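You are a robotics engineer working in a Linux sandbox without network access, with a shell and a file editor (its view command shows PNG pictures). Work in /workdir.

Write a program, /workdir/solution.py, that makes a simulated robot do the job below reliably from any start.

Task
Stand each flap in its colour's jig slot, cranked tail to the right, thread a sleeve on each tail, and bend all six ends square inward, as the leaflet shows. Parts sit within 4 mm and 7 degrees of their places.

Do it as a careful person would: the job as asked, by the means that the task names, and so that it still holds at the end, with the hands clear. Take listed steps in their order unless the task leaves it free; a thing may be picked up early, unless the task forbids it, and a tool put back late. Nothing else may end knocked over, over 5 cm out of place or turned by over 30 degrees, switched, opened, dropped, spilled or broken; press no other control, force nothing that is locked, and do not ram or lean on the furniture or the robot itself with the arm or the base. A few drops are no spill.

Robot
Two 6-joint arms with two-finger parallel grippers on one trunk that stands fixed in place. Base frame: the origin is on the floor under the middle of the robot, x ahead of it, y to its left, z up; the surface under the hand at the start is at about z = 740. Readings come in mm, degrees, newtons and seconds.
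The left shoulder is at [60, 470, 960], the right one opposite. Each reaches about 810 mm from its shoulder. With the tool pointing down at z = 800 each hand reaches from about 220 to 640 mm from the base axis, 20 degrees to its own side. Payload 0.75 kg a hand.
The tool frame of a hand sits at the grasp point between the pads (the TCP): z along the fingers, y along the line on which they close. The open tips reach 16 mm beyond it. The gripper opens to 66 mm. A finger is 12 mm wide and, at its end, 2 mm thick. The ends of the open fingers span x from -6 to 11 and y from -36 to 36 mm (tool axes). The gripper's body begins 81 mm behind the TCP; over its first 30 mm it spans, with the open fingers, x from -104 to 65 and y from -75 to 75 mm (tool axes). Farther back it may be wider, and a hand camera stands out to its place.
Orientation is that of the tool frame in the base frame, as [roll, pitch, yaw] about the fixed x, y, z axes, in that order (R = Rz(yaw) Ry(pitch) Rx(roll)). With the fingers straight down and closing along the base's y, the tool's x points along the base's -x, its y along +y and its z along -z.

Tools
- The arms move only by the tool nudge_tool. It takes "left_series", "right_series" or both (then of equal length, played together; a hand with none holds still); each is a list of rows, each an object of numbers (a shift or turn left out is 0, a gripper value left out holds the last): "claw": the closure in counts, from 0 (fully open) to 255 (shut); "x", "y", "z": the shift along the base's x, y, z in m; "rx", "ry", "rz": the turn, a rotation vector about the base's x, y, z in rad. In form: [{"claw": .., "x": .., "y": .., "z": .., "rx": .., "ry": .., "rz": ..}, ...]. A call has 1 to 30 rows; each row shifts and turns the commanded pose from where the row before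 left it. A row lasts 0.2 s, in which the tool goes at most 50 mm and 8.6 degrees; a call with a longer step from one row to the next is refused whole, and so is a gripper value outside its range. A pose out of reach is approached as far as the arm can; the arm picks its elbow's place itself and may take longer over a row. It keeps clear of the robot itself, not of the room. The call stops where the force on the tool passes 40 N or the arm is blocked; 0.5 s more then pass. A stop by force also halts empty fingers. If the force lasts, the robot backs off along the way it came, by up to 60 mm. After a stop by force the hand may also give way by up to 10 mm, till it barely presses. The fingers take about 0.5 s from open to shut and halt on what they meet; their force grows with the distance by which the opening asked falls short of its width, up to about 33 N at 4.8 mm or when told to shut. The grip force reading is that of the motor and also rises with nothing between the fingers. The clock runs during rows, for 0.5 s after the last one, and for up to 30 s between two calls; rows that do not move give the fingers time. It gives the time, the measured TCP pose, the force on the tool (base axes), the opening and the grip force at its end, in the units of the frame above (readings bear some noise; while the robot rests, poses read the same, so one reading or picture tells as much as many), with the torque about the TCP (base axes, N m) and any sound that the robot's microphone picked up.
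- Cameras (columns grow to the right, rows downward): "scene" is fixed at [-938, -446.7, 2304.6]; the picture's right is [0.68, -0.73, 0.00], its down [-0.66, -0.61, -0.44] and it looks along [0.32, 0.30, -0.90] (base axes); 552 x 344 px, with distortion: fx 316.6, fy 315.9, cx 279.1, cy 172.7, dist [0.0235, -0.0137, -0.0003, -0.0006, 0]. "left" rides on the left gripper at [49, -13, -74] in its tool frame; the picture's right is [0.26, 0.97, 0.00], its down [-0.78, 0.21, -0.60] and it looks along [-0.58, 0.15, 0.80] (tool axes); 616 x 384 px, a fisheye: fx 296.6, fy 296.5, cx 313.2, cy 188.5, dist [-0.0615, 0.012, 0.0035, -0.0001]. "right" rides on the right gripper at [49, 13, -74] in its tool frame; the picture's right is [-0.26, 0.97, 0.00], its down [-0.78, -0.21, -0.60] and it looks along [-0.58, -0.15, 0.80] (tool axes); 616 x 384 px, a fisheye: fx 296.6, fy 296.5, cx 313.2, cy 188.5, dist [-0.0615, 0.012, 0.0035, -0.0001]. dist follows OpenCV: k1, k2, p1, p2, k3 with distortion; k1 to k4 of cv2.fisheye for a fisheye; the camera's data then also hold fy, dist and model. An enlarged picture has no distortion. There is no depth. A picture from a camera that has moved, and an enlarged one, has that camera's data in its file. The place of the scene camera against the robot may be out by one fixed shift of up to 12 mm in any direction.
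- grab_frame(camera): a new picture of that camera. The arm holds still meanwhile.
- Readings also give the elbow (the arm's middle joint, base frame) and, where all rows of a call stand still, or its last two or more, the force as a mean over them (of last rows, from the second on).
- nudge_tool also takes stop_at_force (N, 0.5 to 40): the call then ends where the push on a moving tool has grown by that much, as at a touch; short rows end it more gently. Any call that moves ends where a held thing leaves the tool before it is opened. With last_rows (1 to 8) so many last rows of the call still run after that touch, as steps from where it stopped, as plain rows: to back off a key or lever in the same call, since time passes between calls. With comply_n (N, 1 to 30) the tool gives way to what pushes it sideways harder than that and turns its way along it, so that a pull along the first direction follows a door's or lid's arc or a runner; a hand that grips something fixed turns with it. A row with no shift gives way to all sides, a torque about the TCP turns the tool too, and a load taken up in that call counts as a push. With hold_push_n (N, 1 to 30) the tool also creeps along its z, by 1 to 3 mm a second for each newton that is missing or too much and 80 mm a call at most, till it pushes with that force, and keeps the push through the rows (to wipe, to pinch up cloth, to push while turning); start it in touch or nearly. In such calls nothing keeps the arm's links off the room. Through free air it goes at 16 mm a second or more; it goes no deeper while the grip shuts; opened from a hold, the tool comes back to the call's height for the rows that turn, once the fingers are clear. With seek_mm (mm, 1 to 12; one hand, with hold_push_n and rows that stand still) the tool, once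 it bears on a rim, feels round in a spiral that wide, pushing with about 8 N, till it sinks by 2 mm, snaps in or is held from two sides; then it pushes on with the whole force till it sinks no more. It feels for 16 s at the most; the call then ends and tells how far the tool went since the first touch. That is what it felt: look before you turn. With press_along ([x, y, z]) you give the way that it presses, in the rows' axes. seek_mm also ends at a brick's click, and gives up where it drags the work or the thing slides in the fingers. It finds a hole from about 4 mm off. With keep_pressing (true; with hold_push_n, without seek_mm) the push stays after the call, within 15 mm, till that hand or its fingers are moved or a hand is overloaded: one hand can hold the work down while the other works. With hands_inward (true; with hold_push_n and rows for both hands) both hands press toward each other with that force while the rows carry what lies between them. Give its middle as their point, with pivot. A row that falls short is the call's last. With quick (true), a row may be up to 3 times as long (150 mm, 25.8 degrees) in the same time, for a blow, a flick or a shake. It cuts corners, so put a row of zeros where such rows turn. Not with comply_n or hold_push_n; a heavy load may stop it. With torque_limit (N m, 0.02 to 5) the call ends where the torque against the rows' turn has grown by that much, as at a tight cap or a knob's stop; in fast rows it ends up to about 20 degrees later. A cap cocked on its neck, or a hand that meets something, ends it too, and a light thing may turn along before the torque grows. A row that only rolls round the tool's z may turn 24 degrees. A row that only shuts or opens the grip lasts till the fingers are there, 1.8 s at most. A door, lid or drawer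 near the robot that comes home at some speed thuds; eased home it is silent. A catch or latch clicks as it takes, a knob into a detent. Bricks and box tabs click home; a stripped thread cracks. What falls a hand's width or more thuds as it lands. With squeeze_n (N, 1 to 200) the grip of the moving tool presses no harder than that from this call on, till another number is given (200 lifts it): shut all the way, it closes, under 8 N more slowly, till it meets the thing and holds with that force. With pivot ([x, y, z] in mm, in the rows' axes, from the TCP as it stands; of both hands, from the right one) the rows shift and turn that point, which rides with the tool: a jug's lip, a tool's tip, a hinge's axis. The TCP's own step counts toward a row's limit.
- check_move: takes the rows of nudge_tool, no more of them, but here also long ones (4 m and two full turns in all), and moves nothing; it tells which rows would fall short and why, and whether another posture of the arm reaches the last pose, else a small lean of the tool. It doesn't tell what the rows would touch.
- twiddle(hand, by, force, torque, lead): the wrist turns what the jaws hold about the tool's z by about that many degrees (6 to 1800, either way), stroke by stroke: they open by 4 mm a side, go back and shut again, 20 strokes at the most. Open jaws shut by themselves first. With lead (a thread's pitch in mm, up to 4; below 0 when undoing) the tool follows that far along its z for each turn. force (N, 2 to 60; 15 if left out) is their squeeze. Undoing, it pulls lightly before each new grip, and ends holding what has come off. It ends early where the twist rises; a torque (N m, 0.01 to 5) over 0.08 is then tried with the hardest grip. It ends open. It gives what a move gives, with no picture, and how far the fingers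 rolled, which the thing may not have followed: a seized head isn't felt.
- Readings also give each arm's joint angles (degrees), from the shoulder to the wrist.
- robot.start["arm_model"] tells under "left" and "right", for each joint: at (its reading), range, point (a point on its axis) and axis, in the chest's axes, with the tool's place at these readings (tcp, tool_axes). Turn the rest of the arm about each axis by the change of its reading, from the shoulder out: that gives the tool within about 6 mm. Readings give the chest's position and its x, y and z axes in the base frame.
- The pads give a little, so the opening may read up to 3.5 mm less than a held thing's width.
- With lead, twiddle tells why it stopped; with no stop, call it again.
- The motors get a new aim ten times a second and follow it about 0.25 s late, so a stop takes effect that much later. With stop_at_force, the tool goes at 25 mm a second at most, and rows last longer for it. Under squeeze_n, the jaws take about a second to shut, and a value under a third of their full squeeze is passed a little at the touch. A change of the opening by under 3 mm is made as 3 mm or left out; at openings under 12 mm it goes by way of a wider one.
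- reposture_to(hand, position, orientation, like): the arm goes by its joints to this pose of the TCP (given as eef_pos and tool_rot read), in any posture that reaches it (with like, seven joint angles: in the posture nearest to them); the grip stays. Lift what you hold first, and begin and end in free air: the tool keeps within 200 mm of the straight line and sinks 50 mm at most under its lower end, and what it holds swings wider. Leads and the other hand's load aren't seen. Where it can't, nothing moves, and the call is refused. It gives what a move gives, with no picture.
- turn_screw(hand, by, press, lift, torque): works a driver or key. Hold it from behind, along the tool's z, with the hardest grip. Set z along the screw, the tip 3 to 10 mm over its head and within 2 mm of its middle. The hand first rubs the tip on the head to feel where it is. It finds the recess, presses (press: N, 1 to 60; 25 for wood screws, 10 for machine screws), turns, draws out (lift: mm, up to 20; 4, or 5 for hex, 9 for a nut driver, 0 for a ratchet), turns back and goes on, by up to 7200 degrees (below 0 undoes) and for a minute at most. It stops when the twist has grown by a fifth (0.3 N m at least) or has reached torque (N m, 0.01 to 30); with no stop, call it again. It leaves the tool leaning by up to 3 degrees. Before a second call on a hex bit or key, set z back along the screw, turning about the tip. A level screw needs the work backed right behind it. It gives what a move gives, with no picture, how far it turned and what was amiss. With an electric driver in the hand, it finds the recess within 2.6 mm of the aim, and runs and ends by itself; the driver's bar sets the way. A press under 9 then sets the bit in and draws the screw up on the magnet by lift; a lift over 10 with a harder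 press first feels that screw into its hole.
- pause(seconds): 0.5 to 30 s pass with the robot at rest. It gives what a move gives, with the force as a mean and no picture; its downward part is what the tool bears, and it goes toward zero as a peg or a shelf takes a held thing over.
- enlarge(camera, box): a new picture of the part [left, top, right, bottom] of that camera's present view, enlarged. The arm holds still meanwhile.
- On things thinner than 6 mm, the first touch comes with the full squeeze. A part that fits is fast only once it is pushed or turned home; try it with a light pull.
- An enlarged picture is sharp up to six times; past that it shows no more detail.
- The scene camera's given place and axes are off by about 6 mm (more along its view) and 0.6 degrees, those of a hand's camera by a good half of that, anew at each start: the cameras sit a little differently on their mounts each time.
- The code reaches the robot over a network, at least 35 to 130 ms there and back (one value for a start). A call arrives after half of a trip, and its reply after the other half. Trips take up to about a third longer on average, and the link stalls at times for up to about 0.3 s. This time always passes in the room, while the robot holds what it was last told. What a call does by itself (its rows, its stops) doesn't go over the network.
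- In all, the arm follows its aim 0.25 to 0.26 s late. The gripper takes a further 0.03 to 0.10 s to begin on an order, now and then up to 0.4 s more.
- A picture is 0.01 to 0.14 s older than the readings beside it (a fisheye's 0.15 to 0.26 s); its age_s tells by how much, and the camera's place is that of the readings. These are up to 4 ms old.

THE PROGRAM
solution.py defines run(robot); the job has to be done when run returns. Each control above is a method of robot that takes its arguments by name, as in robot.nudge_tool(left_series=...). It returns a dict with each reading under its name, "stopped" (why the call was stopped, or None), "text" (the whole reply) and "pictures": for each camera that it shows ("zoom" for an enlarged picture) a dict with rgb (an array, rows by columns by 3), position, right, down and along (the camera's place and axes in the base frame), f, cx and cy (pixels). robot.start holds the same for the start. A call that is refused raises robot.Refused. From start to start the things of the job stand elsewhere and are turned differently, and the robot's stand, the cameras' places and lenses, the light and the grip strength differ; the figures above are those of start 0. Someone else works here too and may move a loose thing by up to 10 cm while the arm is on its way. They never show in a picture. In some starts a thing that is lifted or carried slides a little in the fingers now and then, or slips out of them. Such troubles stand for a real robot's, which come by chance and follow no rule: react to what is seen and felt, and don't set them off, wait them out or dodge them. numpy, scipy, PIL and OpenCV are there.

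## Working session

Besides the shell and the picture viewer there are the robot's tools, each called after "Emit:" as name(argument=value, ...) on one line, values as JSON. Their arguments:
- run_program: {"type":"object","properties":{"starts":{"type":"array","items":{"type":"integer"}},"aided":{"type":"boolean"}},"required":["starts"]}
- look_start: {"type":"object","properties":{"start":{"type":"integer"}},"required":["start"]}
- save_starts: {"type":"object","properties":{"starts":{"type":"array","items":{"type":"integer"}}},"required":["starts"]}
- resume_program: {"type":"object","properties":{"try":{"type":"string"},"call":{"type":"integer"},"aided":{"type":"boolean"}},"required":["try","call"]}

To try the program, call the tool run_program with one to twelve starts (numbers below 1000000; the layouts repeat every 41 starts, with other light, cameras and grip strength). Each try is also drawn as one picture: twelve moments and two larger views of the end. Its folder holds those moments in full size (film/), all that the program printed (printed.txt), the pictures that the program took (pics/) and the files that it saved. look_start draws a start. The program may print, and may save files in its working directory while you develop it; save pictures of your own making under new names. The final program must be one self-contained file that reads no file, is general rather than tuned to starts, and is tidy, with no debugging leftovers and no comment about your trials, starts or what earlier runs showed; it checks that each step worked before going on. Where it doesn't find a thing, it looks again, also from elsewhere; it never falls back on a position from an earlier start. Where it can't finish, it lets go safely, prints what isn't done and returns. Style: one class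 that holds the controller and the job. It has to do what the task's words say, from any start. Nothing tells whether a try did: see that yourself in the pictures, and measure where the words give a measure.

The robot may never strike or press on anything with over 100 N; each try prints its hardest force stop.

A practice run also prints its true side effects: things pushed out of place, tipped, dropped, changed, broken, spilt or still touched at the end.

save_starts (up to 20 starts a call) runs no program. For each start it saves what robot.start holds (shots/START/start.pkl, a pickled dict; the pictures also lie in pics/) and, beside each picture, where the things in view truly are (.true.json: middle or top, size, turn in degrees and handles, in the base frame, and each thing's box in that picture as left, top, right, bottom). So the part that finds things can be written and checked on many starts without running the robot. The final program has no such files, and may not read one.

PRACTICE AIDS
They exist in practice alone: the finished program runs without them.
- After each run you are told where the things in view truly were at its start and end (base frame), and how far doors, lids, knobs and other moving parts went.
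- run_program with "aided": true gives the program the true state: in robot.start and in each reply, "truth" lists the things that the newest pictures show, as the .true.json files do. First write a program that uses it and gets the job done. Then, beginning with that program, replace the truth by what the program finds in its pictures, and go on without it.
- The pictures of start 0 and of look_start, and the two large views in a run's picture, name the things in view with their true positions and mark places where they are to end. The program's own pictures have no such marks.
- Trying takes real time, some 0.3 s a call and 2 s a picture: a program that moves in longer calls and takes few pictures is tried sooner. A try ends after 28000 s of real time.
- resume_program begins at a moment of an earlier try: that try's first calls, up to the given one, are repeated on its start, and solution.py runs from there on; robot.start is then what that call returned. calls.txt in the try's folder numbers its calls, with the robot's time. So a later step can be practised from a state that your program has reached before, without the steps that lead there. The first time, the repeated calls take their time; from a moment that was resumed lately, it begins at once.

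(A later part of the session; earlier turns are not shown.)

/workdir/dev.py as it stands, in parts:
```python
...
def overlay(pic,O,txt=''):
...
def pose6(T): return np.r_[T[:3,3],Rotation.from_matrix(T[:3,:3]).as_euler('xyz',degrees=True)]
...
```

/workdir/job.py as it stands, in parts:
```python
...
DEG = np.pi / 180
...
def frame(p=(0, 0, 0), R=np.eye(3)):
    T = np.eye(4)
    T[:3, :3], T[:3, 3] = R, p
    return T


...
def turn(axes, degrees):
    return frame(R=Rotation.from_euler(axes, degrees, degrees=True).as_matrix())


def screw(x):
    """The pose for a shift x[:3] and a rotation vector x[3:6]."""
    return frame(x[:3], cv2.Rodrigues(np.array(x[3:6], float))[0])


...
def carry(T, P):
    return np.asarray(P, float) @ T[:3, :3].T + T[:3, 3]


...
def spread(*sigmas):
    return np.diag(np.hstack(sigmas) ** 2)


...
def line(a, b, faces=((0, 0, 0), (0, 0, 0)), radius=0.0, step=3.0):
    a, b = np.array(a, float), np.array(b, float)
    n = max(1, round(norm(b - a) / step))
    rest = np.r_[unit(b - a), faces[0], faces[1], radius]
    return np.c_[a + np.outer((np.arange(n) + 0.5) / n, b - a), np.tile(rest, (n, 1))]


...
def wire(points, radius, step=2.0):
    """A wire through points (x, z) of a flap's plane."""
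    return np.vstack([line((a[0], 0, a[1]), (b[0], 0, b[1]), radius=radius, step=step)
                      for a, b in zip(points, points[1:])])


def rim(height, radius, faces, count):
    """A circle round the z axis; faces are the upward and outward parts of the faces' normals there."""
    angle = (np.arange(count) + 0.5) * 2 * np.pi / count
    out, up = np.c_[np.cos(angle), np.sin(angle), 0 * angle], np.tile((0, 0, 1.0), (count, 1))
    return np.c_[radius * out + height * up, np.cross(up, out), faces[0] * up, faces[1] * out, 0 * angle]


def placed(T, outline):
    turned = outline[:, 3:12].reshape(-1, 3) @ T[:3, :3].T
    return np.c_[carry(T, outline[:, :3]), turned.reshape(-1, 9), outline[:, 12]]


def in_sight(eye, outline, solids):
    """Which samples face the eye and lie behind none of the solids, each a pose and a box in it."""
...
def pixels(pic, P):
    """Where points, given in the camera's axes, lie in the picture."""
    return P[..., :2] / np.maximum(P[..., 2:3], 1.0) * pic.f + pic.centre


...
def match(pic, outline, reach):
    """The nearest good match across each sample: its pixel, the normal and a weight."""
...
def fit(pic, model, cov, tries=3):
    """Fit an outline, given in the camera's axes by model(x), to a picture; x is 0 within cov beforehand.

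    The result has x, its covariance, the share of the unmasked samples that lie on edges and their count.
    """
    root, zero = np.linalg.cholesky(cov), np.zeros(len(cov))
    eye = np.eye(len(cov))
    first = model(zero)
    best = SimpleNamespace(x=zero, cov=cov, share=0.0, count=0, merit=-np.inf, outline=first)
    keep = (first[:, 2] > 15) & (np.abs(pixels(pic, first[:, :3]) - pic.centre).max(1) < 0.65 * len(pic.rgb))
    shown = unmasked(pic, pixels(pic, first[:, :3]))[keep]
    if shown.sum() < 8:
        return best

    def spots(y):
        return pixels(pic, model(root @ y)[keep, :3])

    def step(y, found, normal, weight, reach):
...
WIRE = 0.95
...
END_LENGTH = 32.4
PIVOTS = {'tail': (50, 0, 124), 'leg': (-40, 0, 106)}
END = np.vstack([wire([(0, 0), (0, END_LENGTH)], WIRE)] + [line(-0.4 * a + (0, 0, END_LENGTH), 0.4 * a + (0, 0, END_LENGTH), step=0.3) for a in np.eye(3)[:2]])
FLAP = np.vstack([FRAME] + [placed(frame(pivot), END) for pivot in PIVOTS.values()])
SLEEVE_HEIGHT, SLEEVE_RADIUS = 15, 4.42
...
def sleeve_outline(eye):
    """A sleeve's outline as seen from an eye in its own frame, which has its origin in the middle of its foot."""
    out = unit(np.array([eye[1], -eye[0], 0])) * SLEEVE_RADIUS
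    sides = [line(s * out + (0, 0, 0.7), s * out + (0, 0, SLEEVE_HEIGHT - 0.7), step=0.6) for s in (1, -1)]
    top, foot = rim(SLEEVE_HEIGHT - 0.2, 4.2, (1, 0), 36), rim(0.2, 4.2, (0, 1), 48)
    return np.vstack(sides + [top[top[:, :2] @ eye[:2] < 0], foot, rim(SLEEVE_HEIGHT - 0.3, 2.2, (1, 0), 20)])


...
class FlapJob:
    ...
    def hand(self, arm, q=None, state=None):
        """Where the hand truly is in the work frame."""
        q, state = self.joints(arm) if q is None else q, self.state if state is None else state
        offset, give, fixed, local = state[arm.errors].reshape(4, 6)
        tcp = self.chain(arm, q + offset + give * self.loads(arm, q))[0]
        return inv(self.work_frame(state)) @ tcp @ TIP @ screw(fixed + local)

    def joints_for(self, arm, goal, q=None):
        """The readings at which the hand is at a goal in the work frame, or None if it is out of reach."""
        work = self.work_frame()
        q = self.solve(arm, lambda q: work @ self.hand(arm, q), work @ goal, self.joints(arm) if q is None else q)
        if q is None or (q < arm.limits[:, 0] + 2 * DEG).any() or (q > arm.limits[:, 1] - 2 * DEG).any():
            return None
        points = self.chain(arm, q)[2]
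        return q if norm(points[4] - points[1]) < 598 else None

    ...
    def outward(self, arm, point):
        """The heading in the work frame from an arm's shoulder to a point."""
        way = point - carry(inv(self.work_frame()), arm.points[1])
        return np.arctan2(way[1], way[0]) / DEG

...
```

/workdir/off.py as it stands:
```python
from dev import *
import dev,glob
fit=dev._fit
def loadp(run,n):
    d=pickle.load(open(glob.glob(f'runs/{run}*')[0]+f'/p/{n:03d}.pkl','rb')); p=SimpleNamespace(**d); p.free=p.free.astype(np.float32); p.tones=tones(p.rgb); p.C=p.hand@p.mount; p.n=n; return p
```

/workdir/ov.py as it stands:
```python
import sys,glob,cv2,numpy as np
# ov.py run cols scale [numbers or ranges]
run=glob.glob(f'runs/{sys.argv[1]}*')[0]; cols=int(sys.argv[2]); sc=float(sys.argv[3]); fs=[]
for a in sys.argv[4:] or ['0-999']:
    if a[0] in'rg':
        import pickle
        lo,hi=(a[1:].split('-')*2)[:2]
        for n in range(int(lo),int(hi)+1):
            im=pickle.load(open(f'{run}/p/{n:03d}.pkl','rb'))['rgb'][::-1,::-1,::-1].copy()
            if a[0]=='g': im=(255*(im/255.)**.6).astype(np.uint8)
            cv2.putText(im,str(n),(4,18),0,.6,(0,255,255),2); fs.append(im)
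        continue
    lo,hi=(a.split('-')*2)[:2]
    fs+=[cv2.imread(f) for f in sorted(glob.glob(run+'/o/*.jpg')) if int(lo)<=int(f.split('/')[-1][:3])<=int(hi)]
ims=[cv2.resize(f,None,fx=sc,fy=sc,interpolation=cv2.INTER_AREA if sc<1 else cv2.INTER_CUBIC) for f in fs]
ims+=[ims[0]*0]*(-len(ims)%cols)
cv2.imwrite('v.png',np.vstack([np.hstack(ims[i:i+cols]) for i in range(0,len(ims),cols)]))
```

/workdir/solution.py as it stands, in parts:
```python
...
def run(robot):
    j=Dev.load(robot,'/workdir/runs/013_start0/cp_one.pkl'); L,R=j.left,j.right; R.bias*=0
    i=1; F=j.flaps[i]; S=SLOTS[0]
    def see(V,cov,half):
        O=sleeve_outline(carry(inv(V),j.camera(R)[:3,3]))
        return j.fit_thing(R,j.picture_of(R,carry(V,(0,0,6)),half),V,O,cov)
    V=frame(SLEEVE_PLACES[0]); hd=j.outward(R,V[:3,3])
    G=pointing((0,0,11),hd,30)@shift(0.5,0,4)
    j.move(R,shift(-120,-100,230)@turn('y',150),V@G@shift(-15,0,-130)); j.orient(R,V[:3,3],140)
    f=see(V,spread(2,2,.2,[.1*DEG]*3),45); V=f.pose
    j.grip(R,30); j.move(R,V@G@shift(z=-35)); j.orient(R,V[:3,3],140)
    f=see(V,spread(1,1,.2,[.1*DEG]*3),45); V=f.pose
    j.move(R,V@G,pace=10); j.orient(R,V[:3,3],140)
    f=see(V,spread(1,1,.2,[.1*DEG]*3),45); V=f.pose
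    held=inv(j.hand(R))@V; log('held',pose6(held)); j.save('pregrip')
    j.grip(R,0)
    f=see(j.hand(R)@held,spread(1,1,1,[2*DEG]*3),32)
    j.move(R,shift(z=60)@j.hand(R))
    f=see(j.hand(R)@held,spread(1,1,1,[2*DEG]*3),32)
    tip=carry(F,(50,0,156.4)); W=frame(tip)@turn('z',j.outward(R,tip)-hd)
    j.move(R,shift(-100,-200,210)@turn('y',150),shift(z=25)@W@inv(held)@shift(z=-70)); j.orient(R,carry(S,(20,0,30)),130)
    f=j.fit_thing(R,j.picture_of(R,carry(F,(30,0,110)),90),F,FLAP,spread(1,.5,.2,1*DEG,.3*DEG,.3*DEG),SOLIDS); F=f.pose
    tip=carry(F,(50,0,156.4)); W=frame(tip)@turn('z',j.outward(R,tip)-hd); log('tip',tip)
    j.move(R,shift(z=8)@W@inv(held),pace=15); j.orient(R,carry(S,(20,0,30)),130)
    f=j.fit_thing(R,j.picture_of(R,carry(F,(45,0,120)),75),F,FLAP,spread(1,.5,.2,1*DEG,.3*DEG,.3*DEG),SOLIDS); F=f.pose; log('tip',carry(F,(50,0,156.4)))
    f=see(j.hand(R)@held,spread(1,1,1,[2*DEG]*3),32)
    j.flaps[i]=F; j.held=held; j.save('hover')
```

Emit:
resume_program(try="013_start0", call=80)

```text
start 0: the program ran to its end; ended at 137 s after 21 calls; force stops 0; side effects: none; picture: runs/015_start0/film.png
truly, at the start (base frame, mm): green leaf flap middle [435.0, 88.0, 820.0], turned 0.0 degrees; barrel sleeve middle [430.0, -510.0, 775.0], turned -90.0 degrees; white leaf flap middle [435.0, 23.0, 820.0], turned 0.0 degrees; barrel sleeve middle [430.0, -570.0, 775.0], turned -90.0 degrees; black leaf flap middle [435.0, 153.0, 820.0], turned 0.0 degrees; barrel sleeve middle [430.0, -630.0, 775.0], turned -90.0 degrees; black flap leg end middle [390.0, 155.0, 880.0], turned to -0.0 degrees (shut -110.0, open 110.0); green flap leg end middle [390.0, 90.0, 880.0], turned to -0.0 degrees (shut -110.0, open 110.0); white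 flap leg end middle [390.0, 25.0, 880.0], turned to 0.0 degrees (shut -110.0, open 110.0); flap jig middle [460.0, -240.0, 781.0], turned -90.0 degrees; flap work board middle [430.0, -240.0, 760.0], turned -90.0 degrees
truly, at the end (base frame, mm): green leaf flap middle [458.0, -114.0, 836.0], turned -90.0 degrees; white leaf flap middle [435.0, 23.0, 820.0], turned 0.0 degrees; black leaf flap middle [435.0, 153.0, 820.0], turned 0.0 degrees; green flap tail end middle [454.0, -159.0, 914.0], turned to 0.0 degrees (shut -110.0, open 110.0); green flap leg end middle [454.0, -69.0, 896.0], turned to -0.0 degrees (shut -110.0, open 110.0); white flap tail end middle [480.0, 26.0, 898.0], turned to 0.0 degrees (shut -110.0, open 110.0); white flap leg end middle [390.0, 25.0, 880.0], turned to -0.0 degrees (shut -110.0, open 110.0); flap jig middle [460.0, -240.0, 781.0], turned -90.0 degrees; flap work board middle [430.0, -240.0, 760.0], turned -90.0 degrees; black flap leg end middle [390.0, 155.0, 880.0], turned to -0.0 degrees (shut -110.0, open 110.0); black flap tail end middle [480.0, 156.0, 898.0], turned to 0.0 degrees (shut -110.0, open 110.0); flap batch leaflet middle [785.0, -228.0, 873.0], turned -73.0 degrees
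truly, parts that move: black flap leg end turns from -110 (shut) to 110 (open) degrees: -0 at the start, -0 to -0 on the way, -0 at the end; green flap leg end turns from -110 (shut) to 110 (open) degrees: -0 at the start, -0 to -0 on the way, -0 at the end; white flap leg end turns from -110 (shut) to 110 (open) degrees: 0 at the start, 0 to 0 on the way, -0 at the end; green flap tail end turns from -110 (shut) to 110 (open) degrees: 0 at the start, 0 to 0 on the way, 0 at the end; white flap tail end turns from -110 (shut) to 110 (open) degrees: 0 at the start, 0 to 0 on the way, 0 at the end; black flap tail end turns from -110 (shut) to 110 (open) degrees: 0 at the start, 0 to 0 on the way, 0 at the end
checkpoint pregrip 90
checkpoint hover 101
```

```bash
cd /workdir; cat runs/015*/log.txt; python ov.py 015 4 0.75 34-46 g39 g41 g46
```

```text
move c81 t120 right run at [ -78.3 -264.2  126.4] err [1.9 0.7 1. ] q [ -5. -13. 140.  -2.  26.   2.] dq [ 0.26  0.17 -0.37 -0.44  0.12  0.4 ] F [1.7, -0.1, -0.7] w 65.7
  fit p34 fit_furniture<orient share 0.81 n 352 chi 2 x [ 0.58 -0.27  0.34  0.09  0.09 -0.29] sd [0.62 0.53 0.26 0.11 0.12 0.07] 0.0s
  fit p35 fit_thing<see share 0.00 n 0 chi 0 x [0. 0. 0. 0. 0. 0.] sd [2.  2.  0.2 0.1 0.1 0.1] 0.0s
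grip c84 right 30 -> 29.7 0.0 [1.7, 0.3, -0.7]
move c85 t124 right run at [ -44.6 -269.3   34.7] err [ 1.3 -0.9 -0.9] q [ -6.   9. 139.  -6.   5.   7.] dq [-0.04  0.34 -0.1  -3.94 -0.44  4.39] F [1.1, -0.7, -1.2] w 29.7
  fit p36 fit_furniture<orient share 0.64 n 197 chi 2 x [ 0.11  0.55  0.71  0.24 -0.01  0.23] sd [0.35 0.45 0.41 0.12 0.14 0.11] 0.0s
  fit p37 fit_thing<see share 0.00 n 0 chi 0 x [0. 0. 0. 0. 0. 0.] sd [1.  1.  0.2 0.1 0.1 0.1] 0.0s
move c88 t125 right run at [ -33.5 -268.7   24.9] err [-5.1  1.4 19.6] q [ -5.  12. 138. -26.   2.  26.] dq [  -0.12   -4.51    1.53  146.73   -2.73 -146.17] F [-3.2, -0.4, 1.8] w 29.7
  fit p38 fit_furniture<orient share 0.58 n 150 chi 3 x [ 0.54 -0.54  0.29  0.11  0.01  0.33] sd [0.41 0.43 0.36 0.14 0.19 0.1 ] 0.0s
  fit p39 fit_thing<see share 0.95 n 8 chi 0 x [ 0.18  0.22  0.01 -0.    0.    0.  ] sd [0.28 0.17 0.19 0.1  0.1  0.1 ] 0.0s
held [  10.2    -1.75   24.5  -177.17  -30.9   172.7 ]
CHECKPOINT pregrip call 90
grip c91 right 0 -> 0.0 25.8 [-3.4, -0.3, 2.0]
  fit p40 fit_thing<see share 0.00 n 0 chi 0 x [0. 0. 0. 0. 0. 0.] sd [1. 1. 1. 2. 2. 2.] 0.0s
move c93 t129 right run at [ -51.1 -268.5   93.2] err [-18.4  -0.5   8.5] q [ -6.  -2. 136.  -2.  23.   3.] dq [-0.12 -3.34  0.19 -1.48  6.85  2.17] F [-0.2, 0.2, 0.7] w 0.0
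  fit p41 fit_thing<see share 0.00 n 0 chi 0 x [0. 0. 0. 0. 0. 0.] sd [1. 1. 1. 2. 2. 2.] 0.0s
move c95 t134 right run at [-60.9  56.7 279.7] err [-21.8  -0.3   8.7] q [40.  1. 93. -3. 64.  5.] dq [ 2.26 -0.76 -2.16 -1.55  7.23  3.02] F [-0.7, 0.3, -0.3] w 0.0
  fit p42 fit_furniture<orient share 0.90 n 264 chi 1 x [-0.14  0.21  0.58 -0.08 -0.01 -0.03] sd [0.71 0.76 0.5  0.1  0.1  0.07] 0.0s
  fit p43 fit_thing<run share 0.75 n 32 chi 1 x [ 0.46  0.04 -0.01  0.39  0.16 -0.17] sd [0.52 0.47 0.2  0.21 0.19 0.19] 0.0s
tip [ -8.3   79.93 159.52]
move c98 t137 right run at [-34.1  80.2 199.8] err [-21.9   1.5   6. ] q [40. 10. 96. -2. 51.  5.] dq [ 2.18 -0.96 -1.41 -1.59  6.83  3.52] F [-2.6, -0.7, -0.8] w 0.0
  fit p44 fit_furniture<orient share 0.87 n 256 chi 0 x [-0.18  0.3   0.18 -0.03  0.02  0.02] sd [0.62 0.59 0.33 0.1  0.11 0.06] 0.0s
  fit p45 fit_thing<run share 0.78 n 21 chi 0 x [-0.28  0.01  0.   -0.06 -0.08  0.  ] sd [0.57 0.49 0.2  0.22 0.2  0.3 ] 0.0s
tip [ -8.13  80.42 159.6 ]
  fit p46 fit_thing<see share 0.00 n 0 chi 0 x [0. 0. 0. 0. 0. 0.] sd [1. 1. 1. 2. 2. 2.] 0.0s
CHECKPOINT hover call 101
```

View /workdir/v.png

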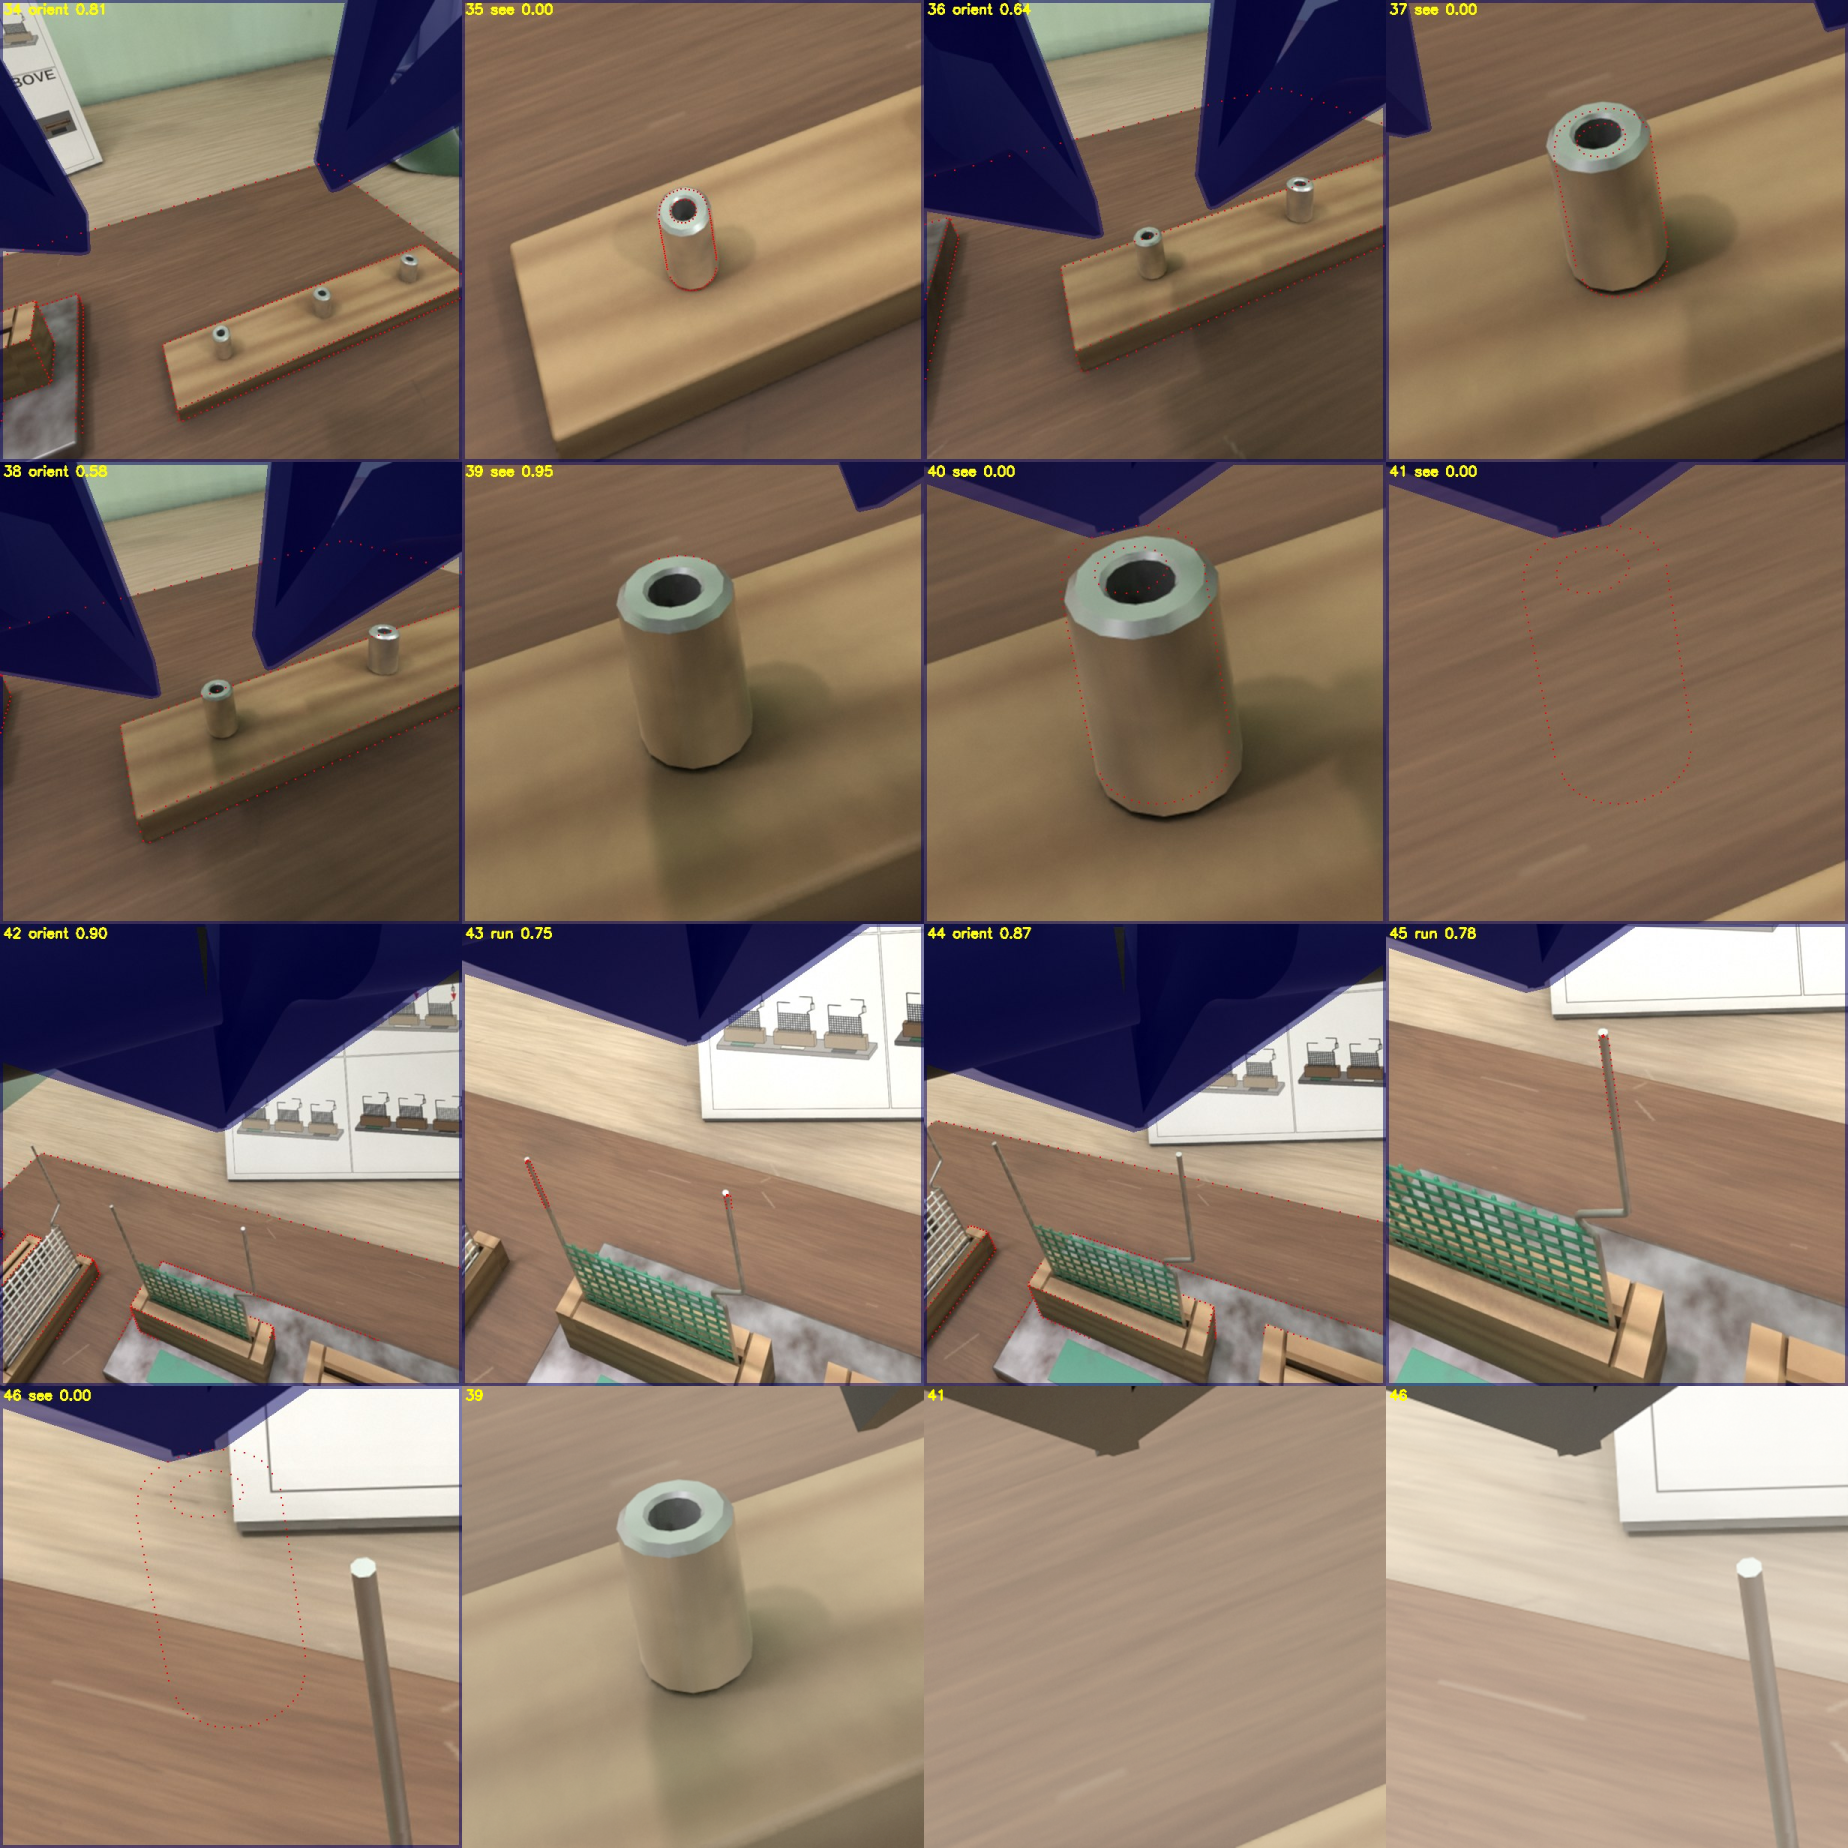

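```bash
cd /workdir; python - <<'E'
s=open('job.py').read()
s=s.replace("(np.abs(pixels(pic, first[:, :3]) - pic.centre).max(1) < 0.65 * len(pic.rgb))","(np.abs(pixels(pic, first[:, :3]) / len(pic.rgb) - 0.5).max(1) < 0.65)")
s=s.replace("""END = np.vstack([wire([(0, 0), (0, END_LENGTH)], WIRE)] + [line(-0.4 * a + (0, 0, END_LENGTH), 0.4 * a + (0, 0, END_LENGTH), step=0.3) for a in np.eye(3)[:2]])""","""END = np.vstack([wire([(0, 0), (0, END_LENGTH - 1)], WIRE), rim(END_LENGTH, WIRE, (1, 1), 10)])""")
s=s.replace("""top, foot = rim(SLEEVE_HEIGHT - 0.2, 4.2, (1, 0), 36), rim(0.2, 4.2, (0, 1), 48)
    return np.vstack(sides + [top[top[:, :2] @ eye[:2] < 0], foot, rim(SLEEVE_HEIGHT - 0.3, 2.2, (1, 0), 20)])""","""top, foot = rim(SLEEVE_HEIGHT - 0.7, SLEEVE_RADIUS, (1, 0), 40), rim(0.7, SLEEVE_RADIUS, (0, 1), 60)
    return np.vstack(sides + [top, foot, rim(SLEEVE_HEIGHT - 0.4, 2.0, (1, 0), 20)])""")
s=s.replace("""        return q if norm(points[4] - points[1]) < 598 else None""","""        return q if norm(points[4] - points[1]) < 598 and abs(q[4]) > 10 * DEG else None""")
open('job.py','w').write(s)
s=open('solution.py').read()
s=s.replace("hd=j.outward(R,V[:3,3])","hd=j.outward(R,V[:3,3])+70")
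open('solution.py','w').write(s)
E
```

```text
(no output)
```

Emit:
resume_program(try="013_start0", call=80)

```text
start 0: the program ran to its end; ended at 141 s after 21 calls; force stops 0; side effects: fl sleeve0 is still touched; picture: runs/016_start0/film.png
truly, at the start (base frame, mm): green leaf flap middle [435.0, 88.0, 820.0], turned 0.0 degrees; barrel sleeve middle [430.0, -510.0, 775.0], turned -90.0 degrees; white leaf flap middle [435.0, 23.0, 820.0], turned 0.0 degrees; barrel sleeve middle [430.0, -570.0, 775.0], turned -90.0 degrees; black leaf flap middle [435.0, 153.0, 820.0], turned 0.0 degrees; barrel sleeve middle [430.0, -630.0, 775.0], turned -90.0 degrees; black flap leg end middle [390.0, 155.0, 880.0], turned to -0.0 degrees (shut -110.0, open 110.0); green flap leg end middle [390.0, 90.0, 880.0], turned to -0.0 degrees (shut -110.0, open 110.0); white flap leg end middle [390.0, 25.0, 880.0], turned to 0.0 degrees (shut -110.0, open 110.0); flap jig middle [460.0, -240.0, 781.0], turned -90.0 degrees; flap work board middle [430.0, -240.0, 760.0], turned -90.0 degrees
truly, at the end (base frame, mm): green leaf flap middle [458.0, -114.0, 836.0], turned -90.0 degrees; barrel sleeve middle [453.0, -161.0, 943.0], turned -122.0 degrees; white leaf flap middle [435.0, 23.0, 820.0], turned 0.0 degrees; black leaf flap middle [435.0, 153.0, 820.0], turned 0.0 degrees; green flap tail end middle [454.0, -159.0, 914.0], turned to 0.0 degrees (shut -110.0, open 110.0); green flap leg end middle [454.0, -69.0, 896.0], turned to -0.0 degrees (shut -110.0, open 110.0); white flap tail end middle [480.0, 26.0, 898.0], turned to 0.0 degrees (shut -110.0, open 110.0); flap jig middle [460.0, -240.0, 781.0], turned -90.0 degrees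; white flap leg end middle [390.0, 25.0, 880.0], turned to -0.0 degrees (shut -110.0, open 110.0); flap work board middle [430.0, -240.0, 760.0], turned -90.0 degrees; black flap leg end middle [390.0, 155.0, 880.0], turned to -0.0 degrees (shut -110.0, open 110.0); black flap tail end middle [480.0, 156.0, 898.0], turned to 0.0 degrees (shut -110.0, open 110.0); flap batch leaflet middle [785.0, -228.0, 873.0], turned -73.0 degrees
truly, parts that move: black flap leg end turns from -110 (shut) to 110 (open) degrees: -0 at the start, -0 to -0 on the way, -0 at the end; green flap leg end turns from -110 (shut) to 110 (open) degrees: -0 at the start, -0 to -0 on the way, -0 at the end; white flap leg end turns from -110 (shut) to 110 (open) degrees: 0 at the start, 0 to 0 on the way, -0 at the end; green flap tail end turns from -110 (shut) to 110 (open) degrees: 0 at the start, 0 to 0 on the way, 0 at the end; white flap tail end turns from -110 (shut) to 110 (open) degrees: 0 at the start, 0 to 0 on the way, 0 at the end; black flap tail end turns from -110 (shut) to 110 (open) degrees: 0 at the start, 0 to 0 on the way, 0 at the end
checkpoint pregrip 90
checkpoint hover 101
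```

```bash
cd /workdir; cat runs/016*/log.txt; python ov.py 016 4 0.75 34-46 g39 g41 g46
```

```text
move c81 t121 right run at [ -51.3 -314.9  124.9] err [ 0.7  0.5 -0.5] q [ -29.   10.  113.   32.   66. -109.] dq [ 0.24  0.06 -0.06 -0.18 -0.18  0.22] F [-0.4, -0.6, -1.1] w 65.7
  fit p34 fit_furniture<orient share 0.83 n 908 chi 1 x [ 0.58 -0.53  0.42  0.09  0.   -0.14] sd [0.38 0.41 0.36 0.07 0.06 0.07] 0.0s
  fit p35 fit_thing<see share 0.54 n 132 chi 0 x [ 0.01 -0.84  0.    0.    0.   -0.  ] sd [0.1  0.13 0.2  0.1  0.1  0.1 ] 0.0s
grip c84 right 30 -> 29.7 0.0 [-0.4, -0.4, -0.7]
move c85 t125 right run at [ -35.9 -284.3   34.7] err [ 1.   0.9 -0.9] q [ -23.   21.  118.   40.   51. -116.] dq [ 0.23  0.12  0.02  0.17 -0.36  0.  ] F [-0.4, 0.1, -0.6] w 29.7
  fit p36 fit_furniture<orient share 0.63 n 249 chi 0 x [-0.07 -0.26  0.22  0.08  0.03 -0.03] sd [0.54 0.29 0.42 0.08 0.15 0.12] 0.0s
  fit p37 fit_thing<see share 0.40 n 133 chi 0 x [-0.29 -0.24  0.   -0.01 -0.   -0.  ] sd [0.12 0.17 0.18 0.1  0.1  0.1 ] 0.0s
move c88 t127 right run at [ -28.5 -271.     6.4] err [ 1.1 -1.4  1.1] q [ -21.   25.  118.   44.   47. -120.] dq [-0.2  -0.01 -0.25 -0.01  0.23 -0.15] F [-0.9, 0.3, -0.1] w 29.7
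  fit p38 fit_furniture<orient share 0.65 n 223 chi 0 x [-0.04  0.14  0.17  0.05 -0.01 -0.09] sd [0.43 0.24 0.34 0.07 0.13 0.11] 0.0s
  fit p39 fit_thing<see share 0.32 n 133 chi 0 x [ 0.27  0.2   0.03 -0.01 -0.01 -0.  ] sd [0.14 0.19 0.16 0.1  0.1  0.1 ] 0.0s
held [   4.76    1.57    6.95  152.51  -12.75 -112.57]
CHECKPOINT pregrip call 90
grip c91 right 0 -> 7.9 32.8 [-2.6, 0.4, -0.6]
  fit p40 fit_thing<see share 0.57 n 78 chi 9 x [ 0.34 -2.34  1.6   1.15 -0.36 -0.09] sd [0.12 0.17 0.18 0.34 0.24 1.98] 0.0s
move c93 t131 right run at [ -28.1 -271.2   65.1] err [ 0.9 -0.8 -1.3] q [ -21.   17.  116.   38.   55. -110.] dq [-0.02  0.24 -0.1   0.04 -0.26 -0.21] F [-0.7, 0.1, -0.9] w 7.9
  fit p41 fit_thing<see share 0.46 n 78 chi 8 x [ 0.34 -2.24  1.55  1.19 -0.14 -0.02] sd [0.14 0.21 0.21 0.34 0.29 2.  ] 0.0s
move c95 t137 right run at [-33.1  55.1 251.6] err [ 0.6 -3.7 -2.1] q [37.  3. 96. -1. 55.  1.] dq [-0.51 -0.03  0.27  0.33  0.19 -0.78] F [-3.3, -2.4, -2.1] w 7.9
  fit p42 fit_furniture<orient share 0.89 n 241 chi 1 x [-0.22  0.2   0.45 -0.05  0.   -0.05] sd [0.64 0.73 0.47 0.1  0.09 0.08] 0.0s
  fit p43 fit_thing<run share 0.79 n 153 chi 1 x [-0.17  0.39  0.04  0.16 -0.03 -0.15] sd [0.27 0.19 0.19 0.11 0.12 0.08] 0.0s
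tip [ -7.33  81.09 159.8 ]
move c98 t140 right run at [ -7.5  79.7 174. ] err [-1.6 -0.5 -2.2] q [38. 13. 98. -2. 43.  2.] dq [ 0.19  0.05  0.23 -0.45  0.13  0.28] F [-1.5, -1.7, -1.1] w 7.9
  fit p44 fit_furniture<orient share 0.84 n 217 chi 1 x [0.27 0.02 0.06 0.02 0.08 0.13] sd [0.5  0.56 0.31 0.1  0.1  0.07] 0.0s
  fit p45 fit_thing<run share 0.83 n 87 chi 1 x [-0.24 -0.57 -0.   -0.04  0.11 -0.01] sd [0.2  0.15 0.2  0.11 0.08 0.15] 0.0s
tip [ -7.79  81.03 159.67]
  fit p46 fit_thing<see share 0.56 n 78 chi 8 x [ 0.34 -2.42  1.44  1.18 -0.59 -0.  ] sd [0.13 0.18 0.19 0.34 0.27 2.  ] 0.0s
CHECKPOINT hover call 101
```

View /workdir/v.png

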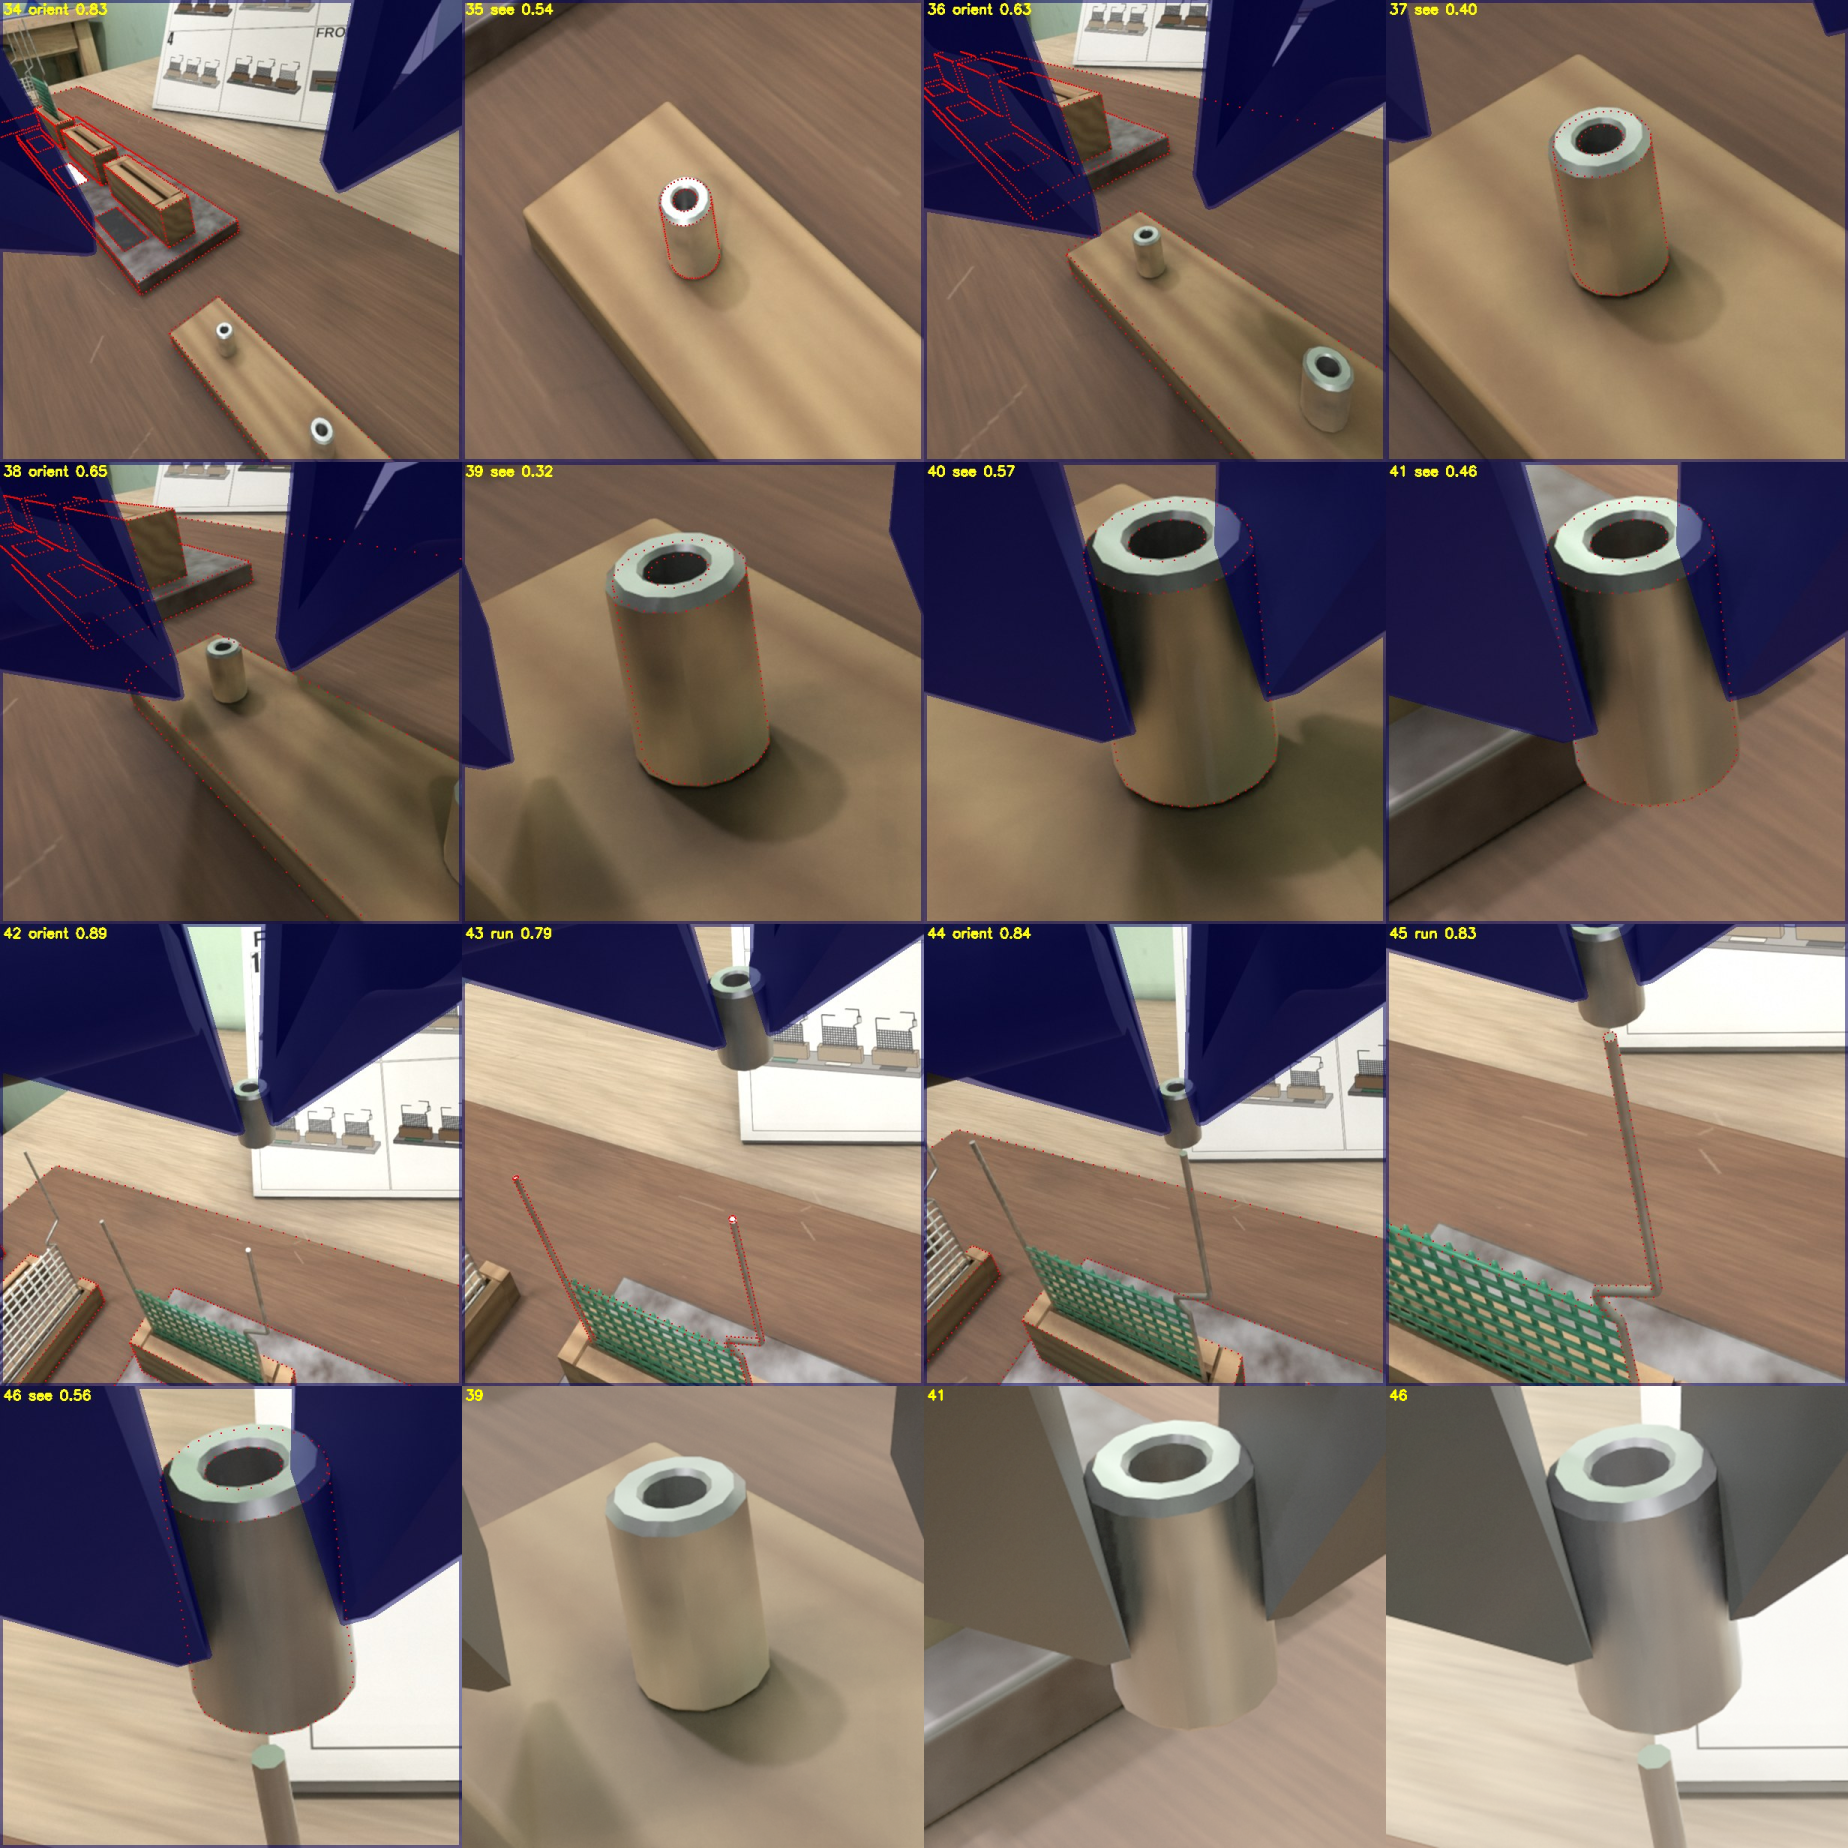

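```bash
cd /workdir; cat > t3.py <<'E'
from off import *
from scipy.optimize import least_squares
def ring(radius,height,faces,sides=12,per=3):
    rows=[]
    for k in range(sides):
        T=turn('z',360*k/sides); c,s=np.cos(np.pi/sides)*radius,np.sin(np.pi/sides)*radius
        rows.append(placed(T,line((c,-s,height),(c,s,height),[(f[0],0,f[1]) for f in faces],step=2*s/per)))
    return np.vstack(rows)
def sleeve(g,eye):
    R,H,c0,c1,r1,r2,r3,c3=g
    V=np.array([(R*np.cos(a),R*np.sin(a),0) for a in (np.arange(12)+.5)*np.pi/6])
    a=np.cross(V[:,:2]-eye[:2],-eye[:2])/((V[:,:2]-eye[:2])@-eye[:2])
    sides=[line(V[k]+(0,0,1),V[k]+(0,0,14),step=1) for k in(a.argmin(),a.argmax())]
    return np.vstack(sides+[ring(R,c0,((1,0),(1,0)),per=4),ring(R,H-c1,((1,0),(.7,.7))),ring(r1,H,((0,1),(0,1))),ring(r2,H,((0,1),(0,1)),per=2),ring(r3,H-c3,((-.7,.7),(-1,0)),per=2)])
g=np.array([4.5,15,.7,.7,3.8,2.5,2,.5])
ps=[];Vs=[]
for run,n in(('015',37),('015',39),('015',40),('016',35),('016',37),('016',39),('016',40),('016',41),('016',46)):
    p=loadp(run,n); p.free[4:-4,4:-4]=1
    V0=frame(SLEEVE_PLACES[0]) if n<40 or run=='015' else p.hand@frame((4.76,0,6.95),Rotation.from_euler('xyz',[152.51,-12.75,-112.57],degrees=True).as_matrix())
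    best=None
    for roll in(0,10,20):
        V=V0@turn('z',roll); eye=carry(inv(V),p.C[:3,3]); O=sleeve(g,eye); O=O[in_sight(eye,O,[])]
        r=fit(p,lambda x:placed(inv(p.C)@V@screw(x),O),spread(1.5,1.5,1,1*DEG,1*DEG,5*DEG))
        if best is None or r.merit>best[0].merit: best=(r,V@screw(r.x),roll)
    print(run,n,best[0].share,best[0].x*[1,1,1,57,57,57],best[2]); ps.append(p); Vs.append(best[1])
for reach in(6,4,3,3):
    eyes=[carry(inv(V),p.C[:3,3]) for p,V in zip(ps,Vs)]; K=[in_sight(e,sleeve(g,e),[]) for e in eyes]
    M=[match(p,placed(inv(p.C)@V,sleeve(g,e)[k]),reach) for p,V,e,k in zip(ps,Vs,eyes,K)]
    def res(y):
        gg=np.r_[4.5,y[:7]]
        return np.concatenate([np.sqrt(w)*((pixels(p,carry(inv(p.C)@V@screw(y[7+6*i:13+6*i]),sleeve(gg,e)[k,:3]))-a)*n).sum(1) for i,(p,V,e,k,(a,n,w)) in enumerate(zip(ps,Vs,eyes,K,M))])
    y=least_squares(res,np.r_[g[1:],np.zeros(6*len(ps))],loss='cauchy',f_scale=.6,x_scale='jac',max_nfev=8).x; g[1:]=y[:7]; Vs=[V@screw(y[7+6*i:13+6*i]) for i,V in enumerate(Vs)]
    print(g,np.median(np.abs(res(y))))
for p,V in zip(ps,Vs): print(pose6(V),pose6(inv(p.hand)@V))
cv2.imwrite('v.png',np.hstack([overlay(p,placed(inv(p.C)@V,sleeve(g,e)[k])) for p,V,e,k in list(zip(ps,Vs,eyes,K))[2::3]]))
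E
time python t3.py 2>&1 | grep -v Deprec | grep -v np.cross
```

```text
015 37 0.41408463528281764 [-1.34  0.56  2.12  0.47 -0.14 -1.31] 0
015 39 0.4848654033332471 [-1.23  1.09  1.54 -0.45 -1.4  -1.14] 20
015 40 0.39530795773133537 [-1.2   0.97  1.6  -0.49 -1.48 -2.29] 20
016 35 0.4557561986586627 [-0.19 -0.94  0.26 -0.3   0.59  0.54] 10
016 37 0.443197953073602 [-1.52 -1.97  1.38  0.3  -0.68 -1.9 ] 10
016 39 0.5478744506835938 [-2.11 -1.98  1.74  0.51 -1.33 -5.43] 20
016 40 0.4511583234880354 [-1.13 -1.69  1.59  0.97 -0.4   0.09] 0
016 41 0.39951934814453127 [-1.36 -1.23  1.47  1.11 -0.42  0.14] 10
016 46 0.4241113532079409 [-1.57 -1.24  1.33  1.04 -0.54  1.59] 20
[ 4.5  15.    0.71  0.82  3.94  2.43  2.09  0.39] 0.9570927523229102
[ 4.5  18.22  4.3   0.79  3.91  2.42  2.06  0.38] 29.71187470095039
[ 4.5  21.38  7.54  0.77  3.89  2.41  2.05  0.38] 28.950488895410587
[ 4.5  20.03  6.28  0.75  3.88  2.4   2.05  0.37] 12.253836729855903
[ -33.93 -268.72   -2.84    0.5    -0.16   -1.48] [  10.19    1.66   37.53 -177.06  -29.81  174.2 ]
[ -33.47 -268.89   -4.15    0.     -0.33   19.43] [  14.51   -1.3    24.44 -166.22  -27.72  150.67]
[ -33.3  -268.96   -4.16    0.18   -0.46   16.42] [  15.3    -1.49   24.4  -167.61  -28.37  153.94]
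[ -33.15 -275.95    1.19    0.23   -0.27    3.83] [  23.55    0.29  127.55  153.98  -13.95 -116.16]
[ -32.81 -274.66   -3.26    0.14   -0.04    8.16] [  10.11    1.56   37.74  154.67  -16.21 -120.31]
[ -32.23 -274.02   -4.49   -0.15   -0.11   15.14] [   9.31    2.22    7.23  156.33  -19.22 -126.83]
[ -31.68 -274.35   -4.39    0.45    0.99   -2.06] [   9.45    0.75    6.94  152.47  -12.43 -110.23]
[ -30.66 -275.2    54.35    0.33    0.45    9.95] [   9.42    0.64    6.95  155.28  -17.42 -121.53]
[-11.98  77.6  163.1   -0.02   0.39  -3.81] [   9.6     0.57    7.05  159.43  -22.32 -134.23]
real	0m43.255s
user	0m44.944s
sys	0m0.196s
```

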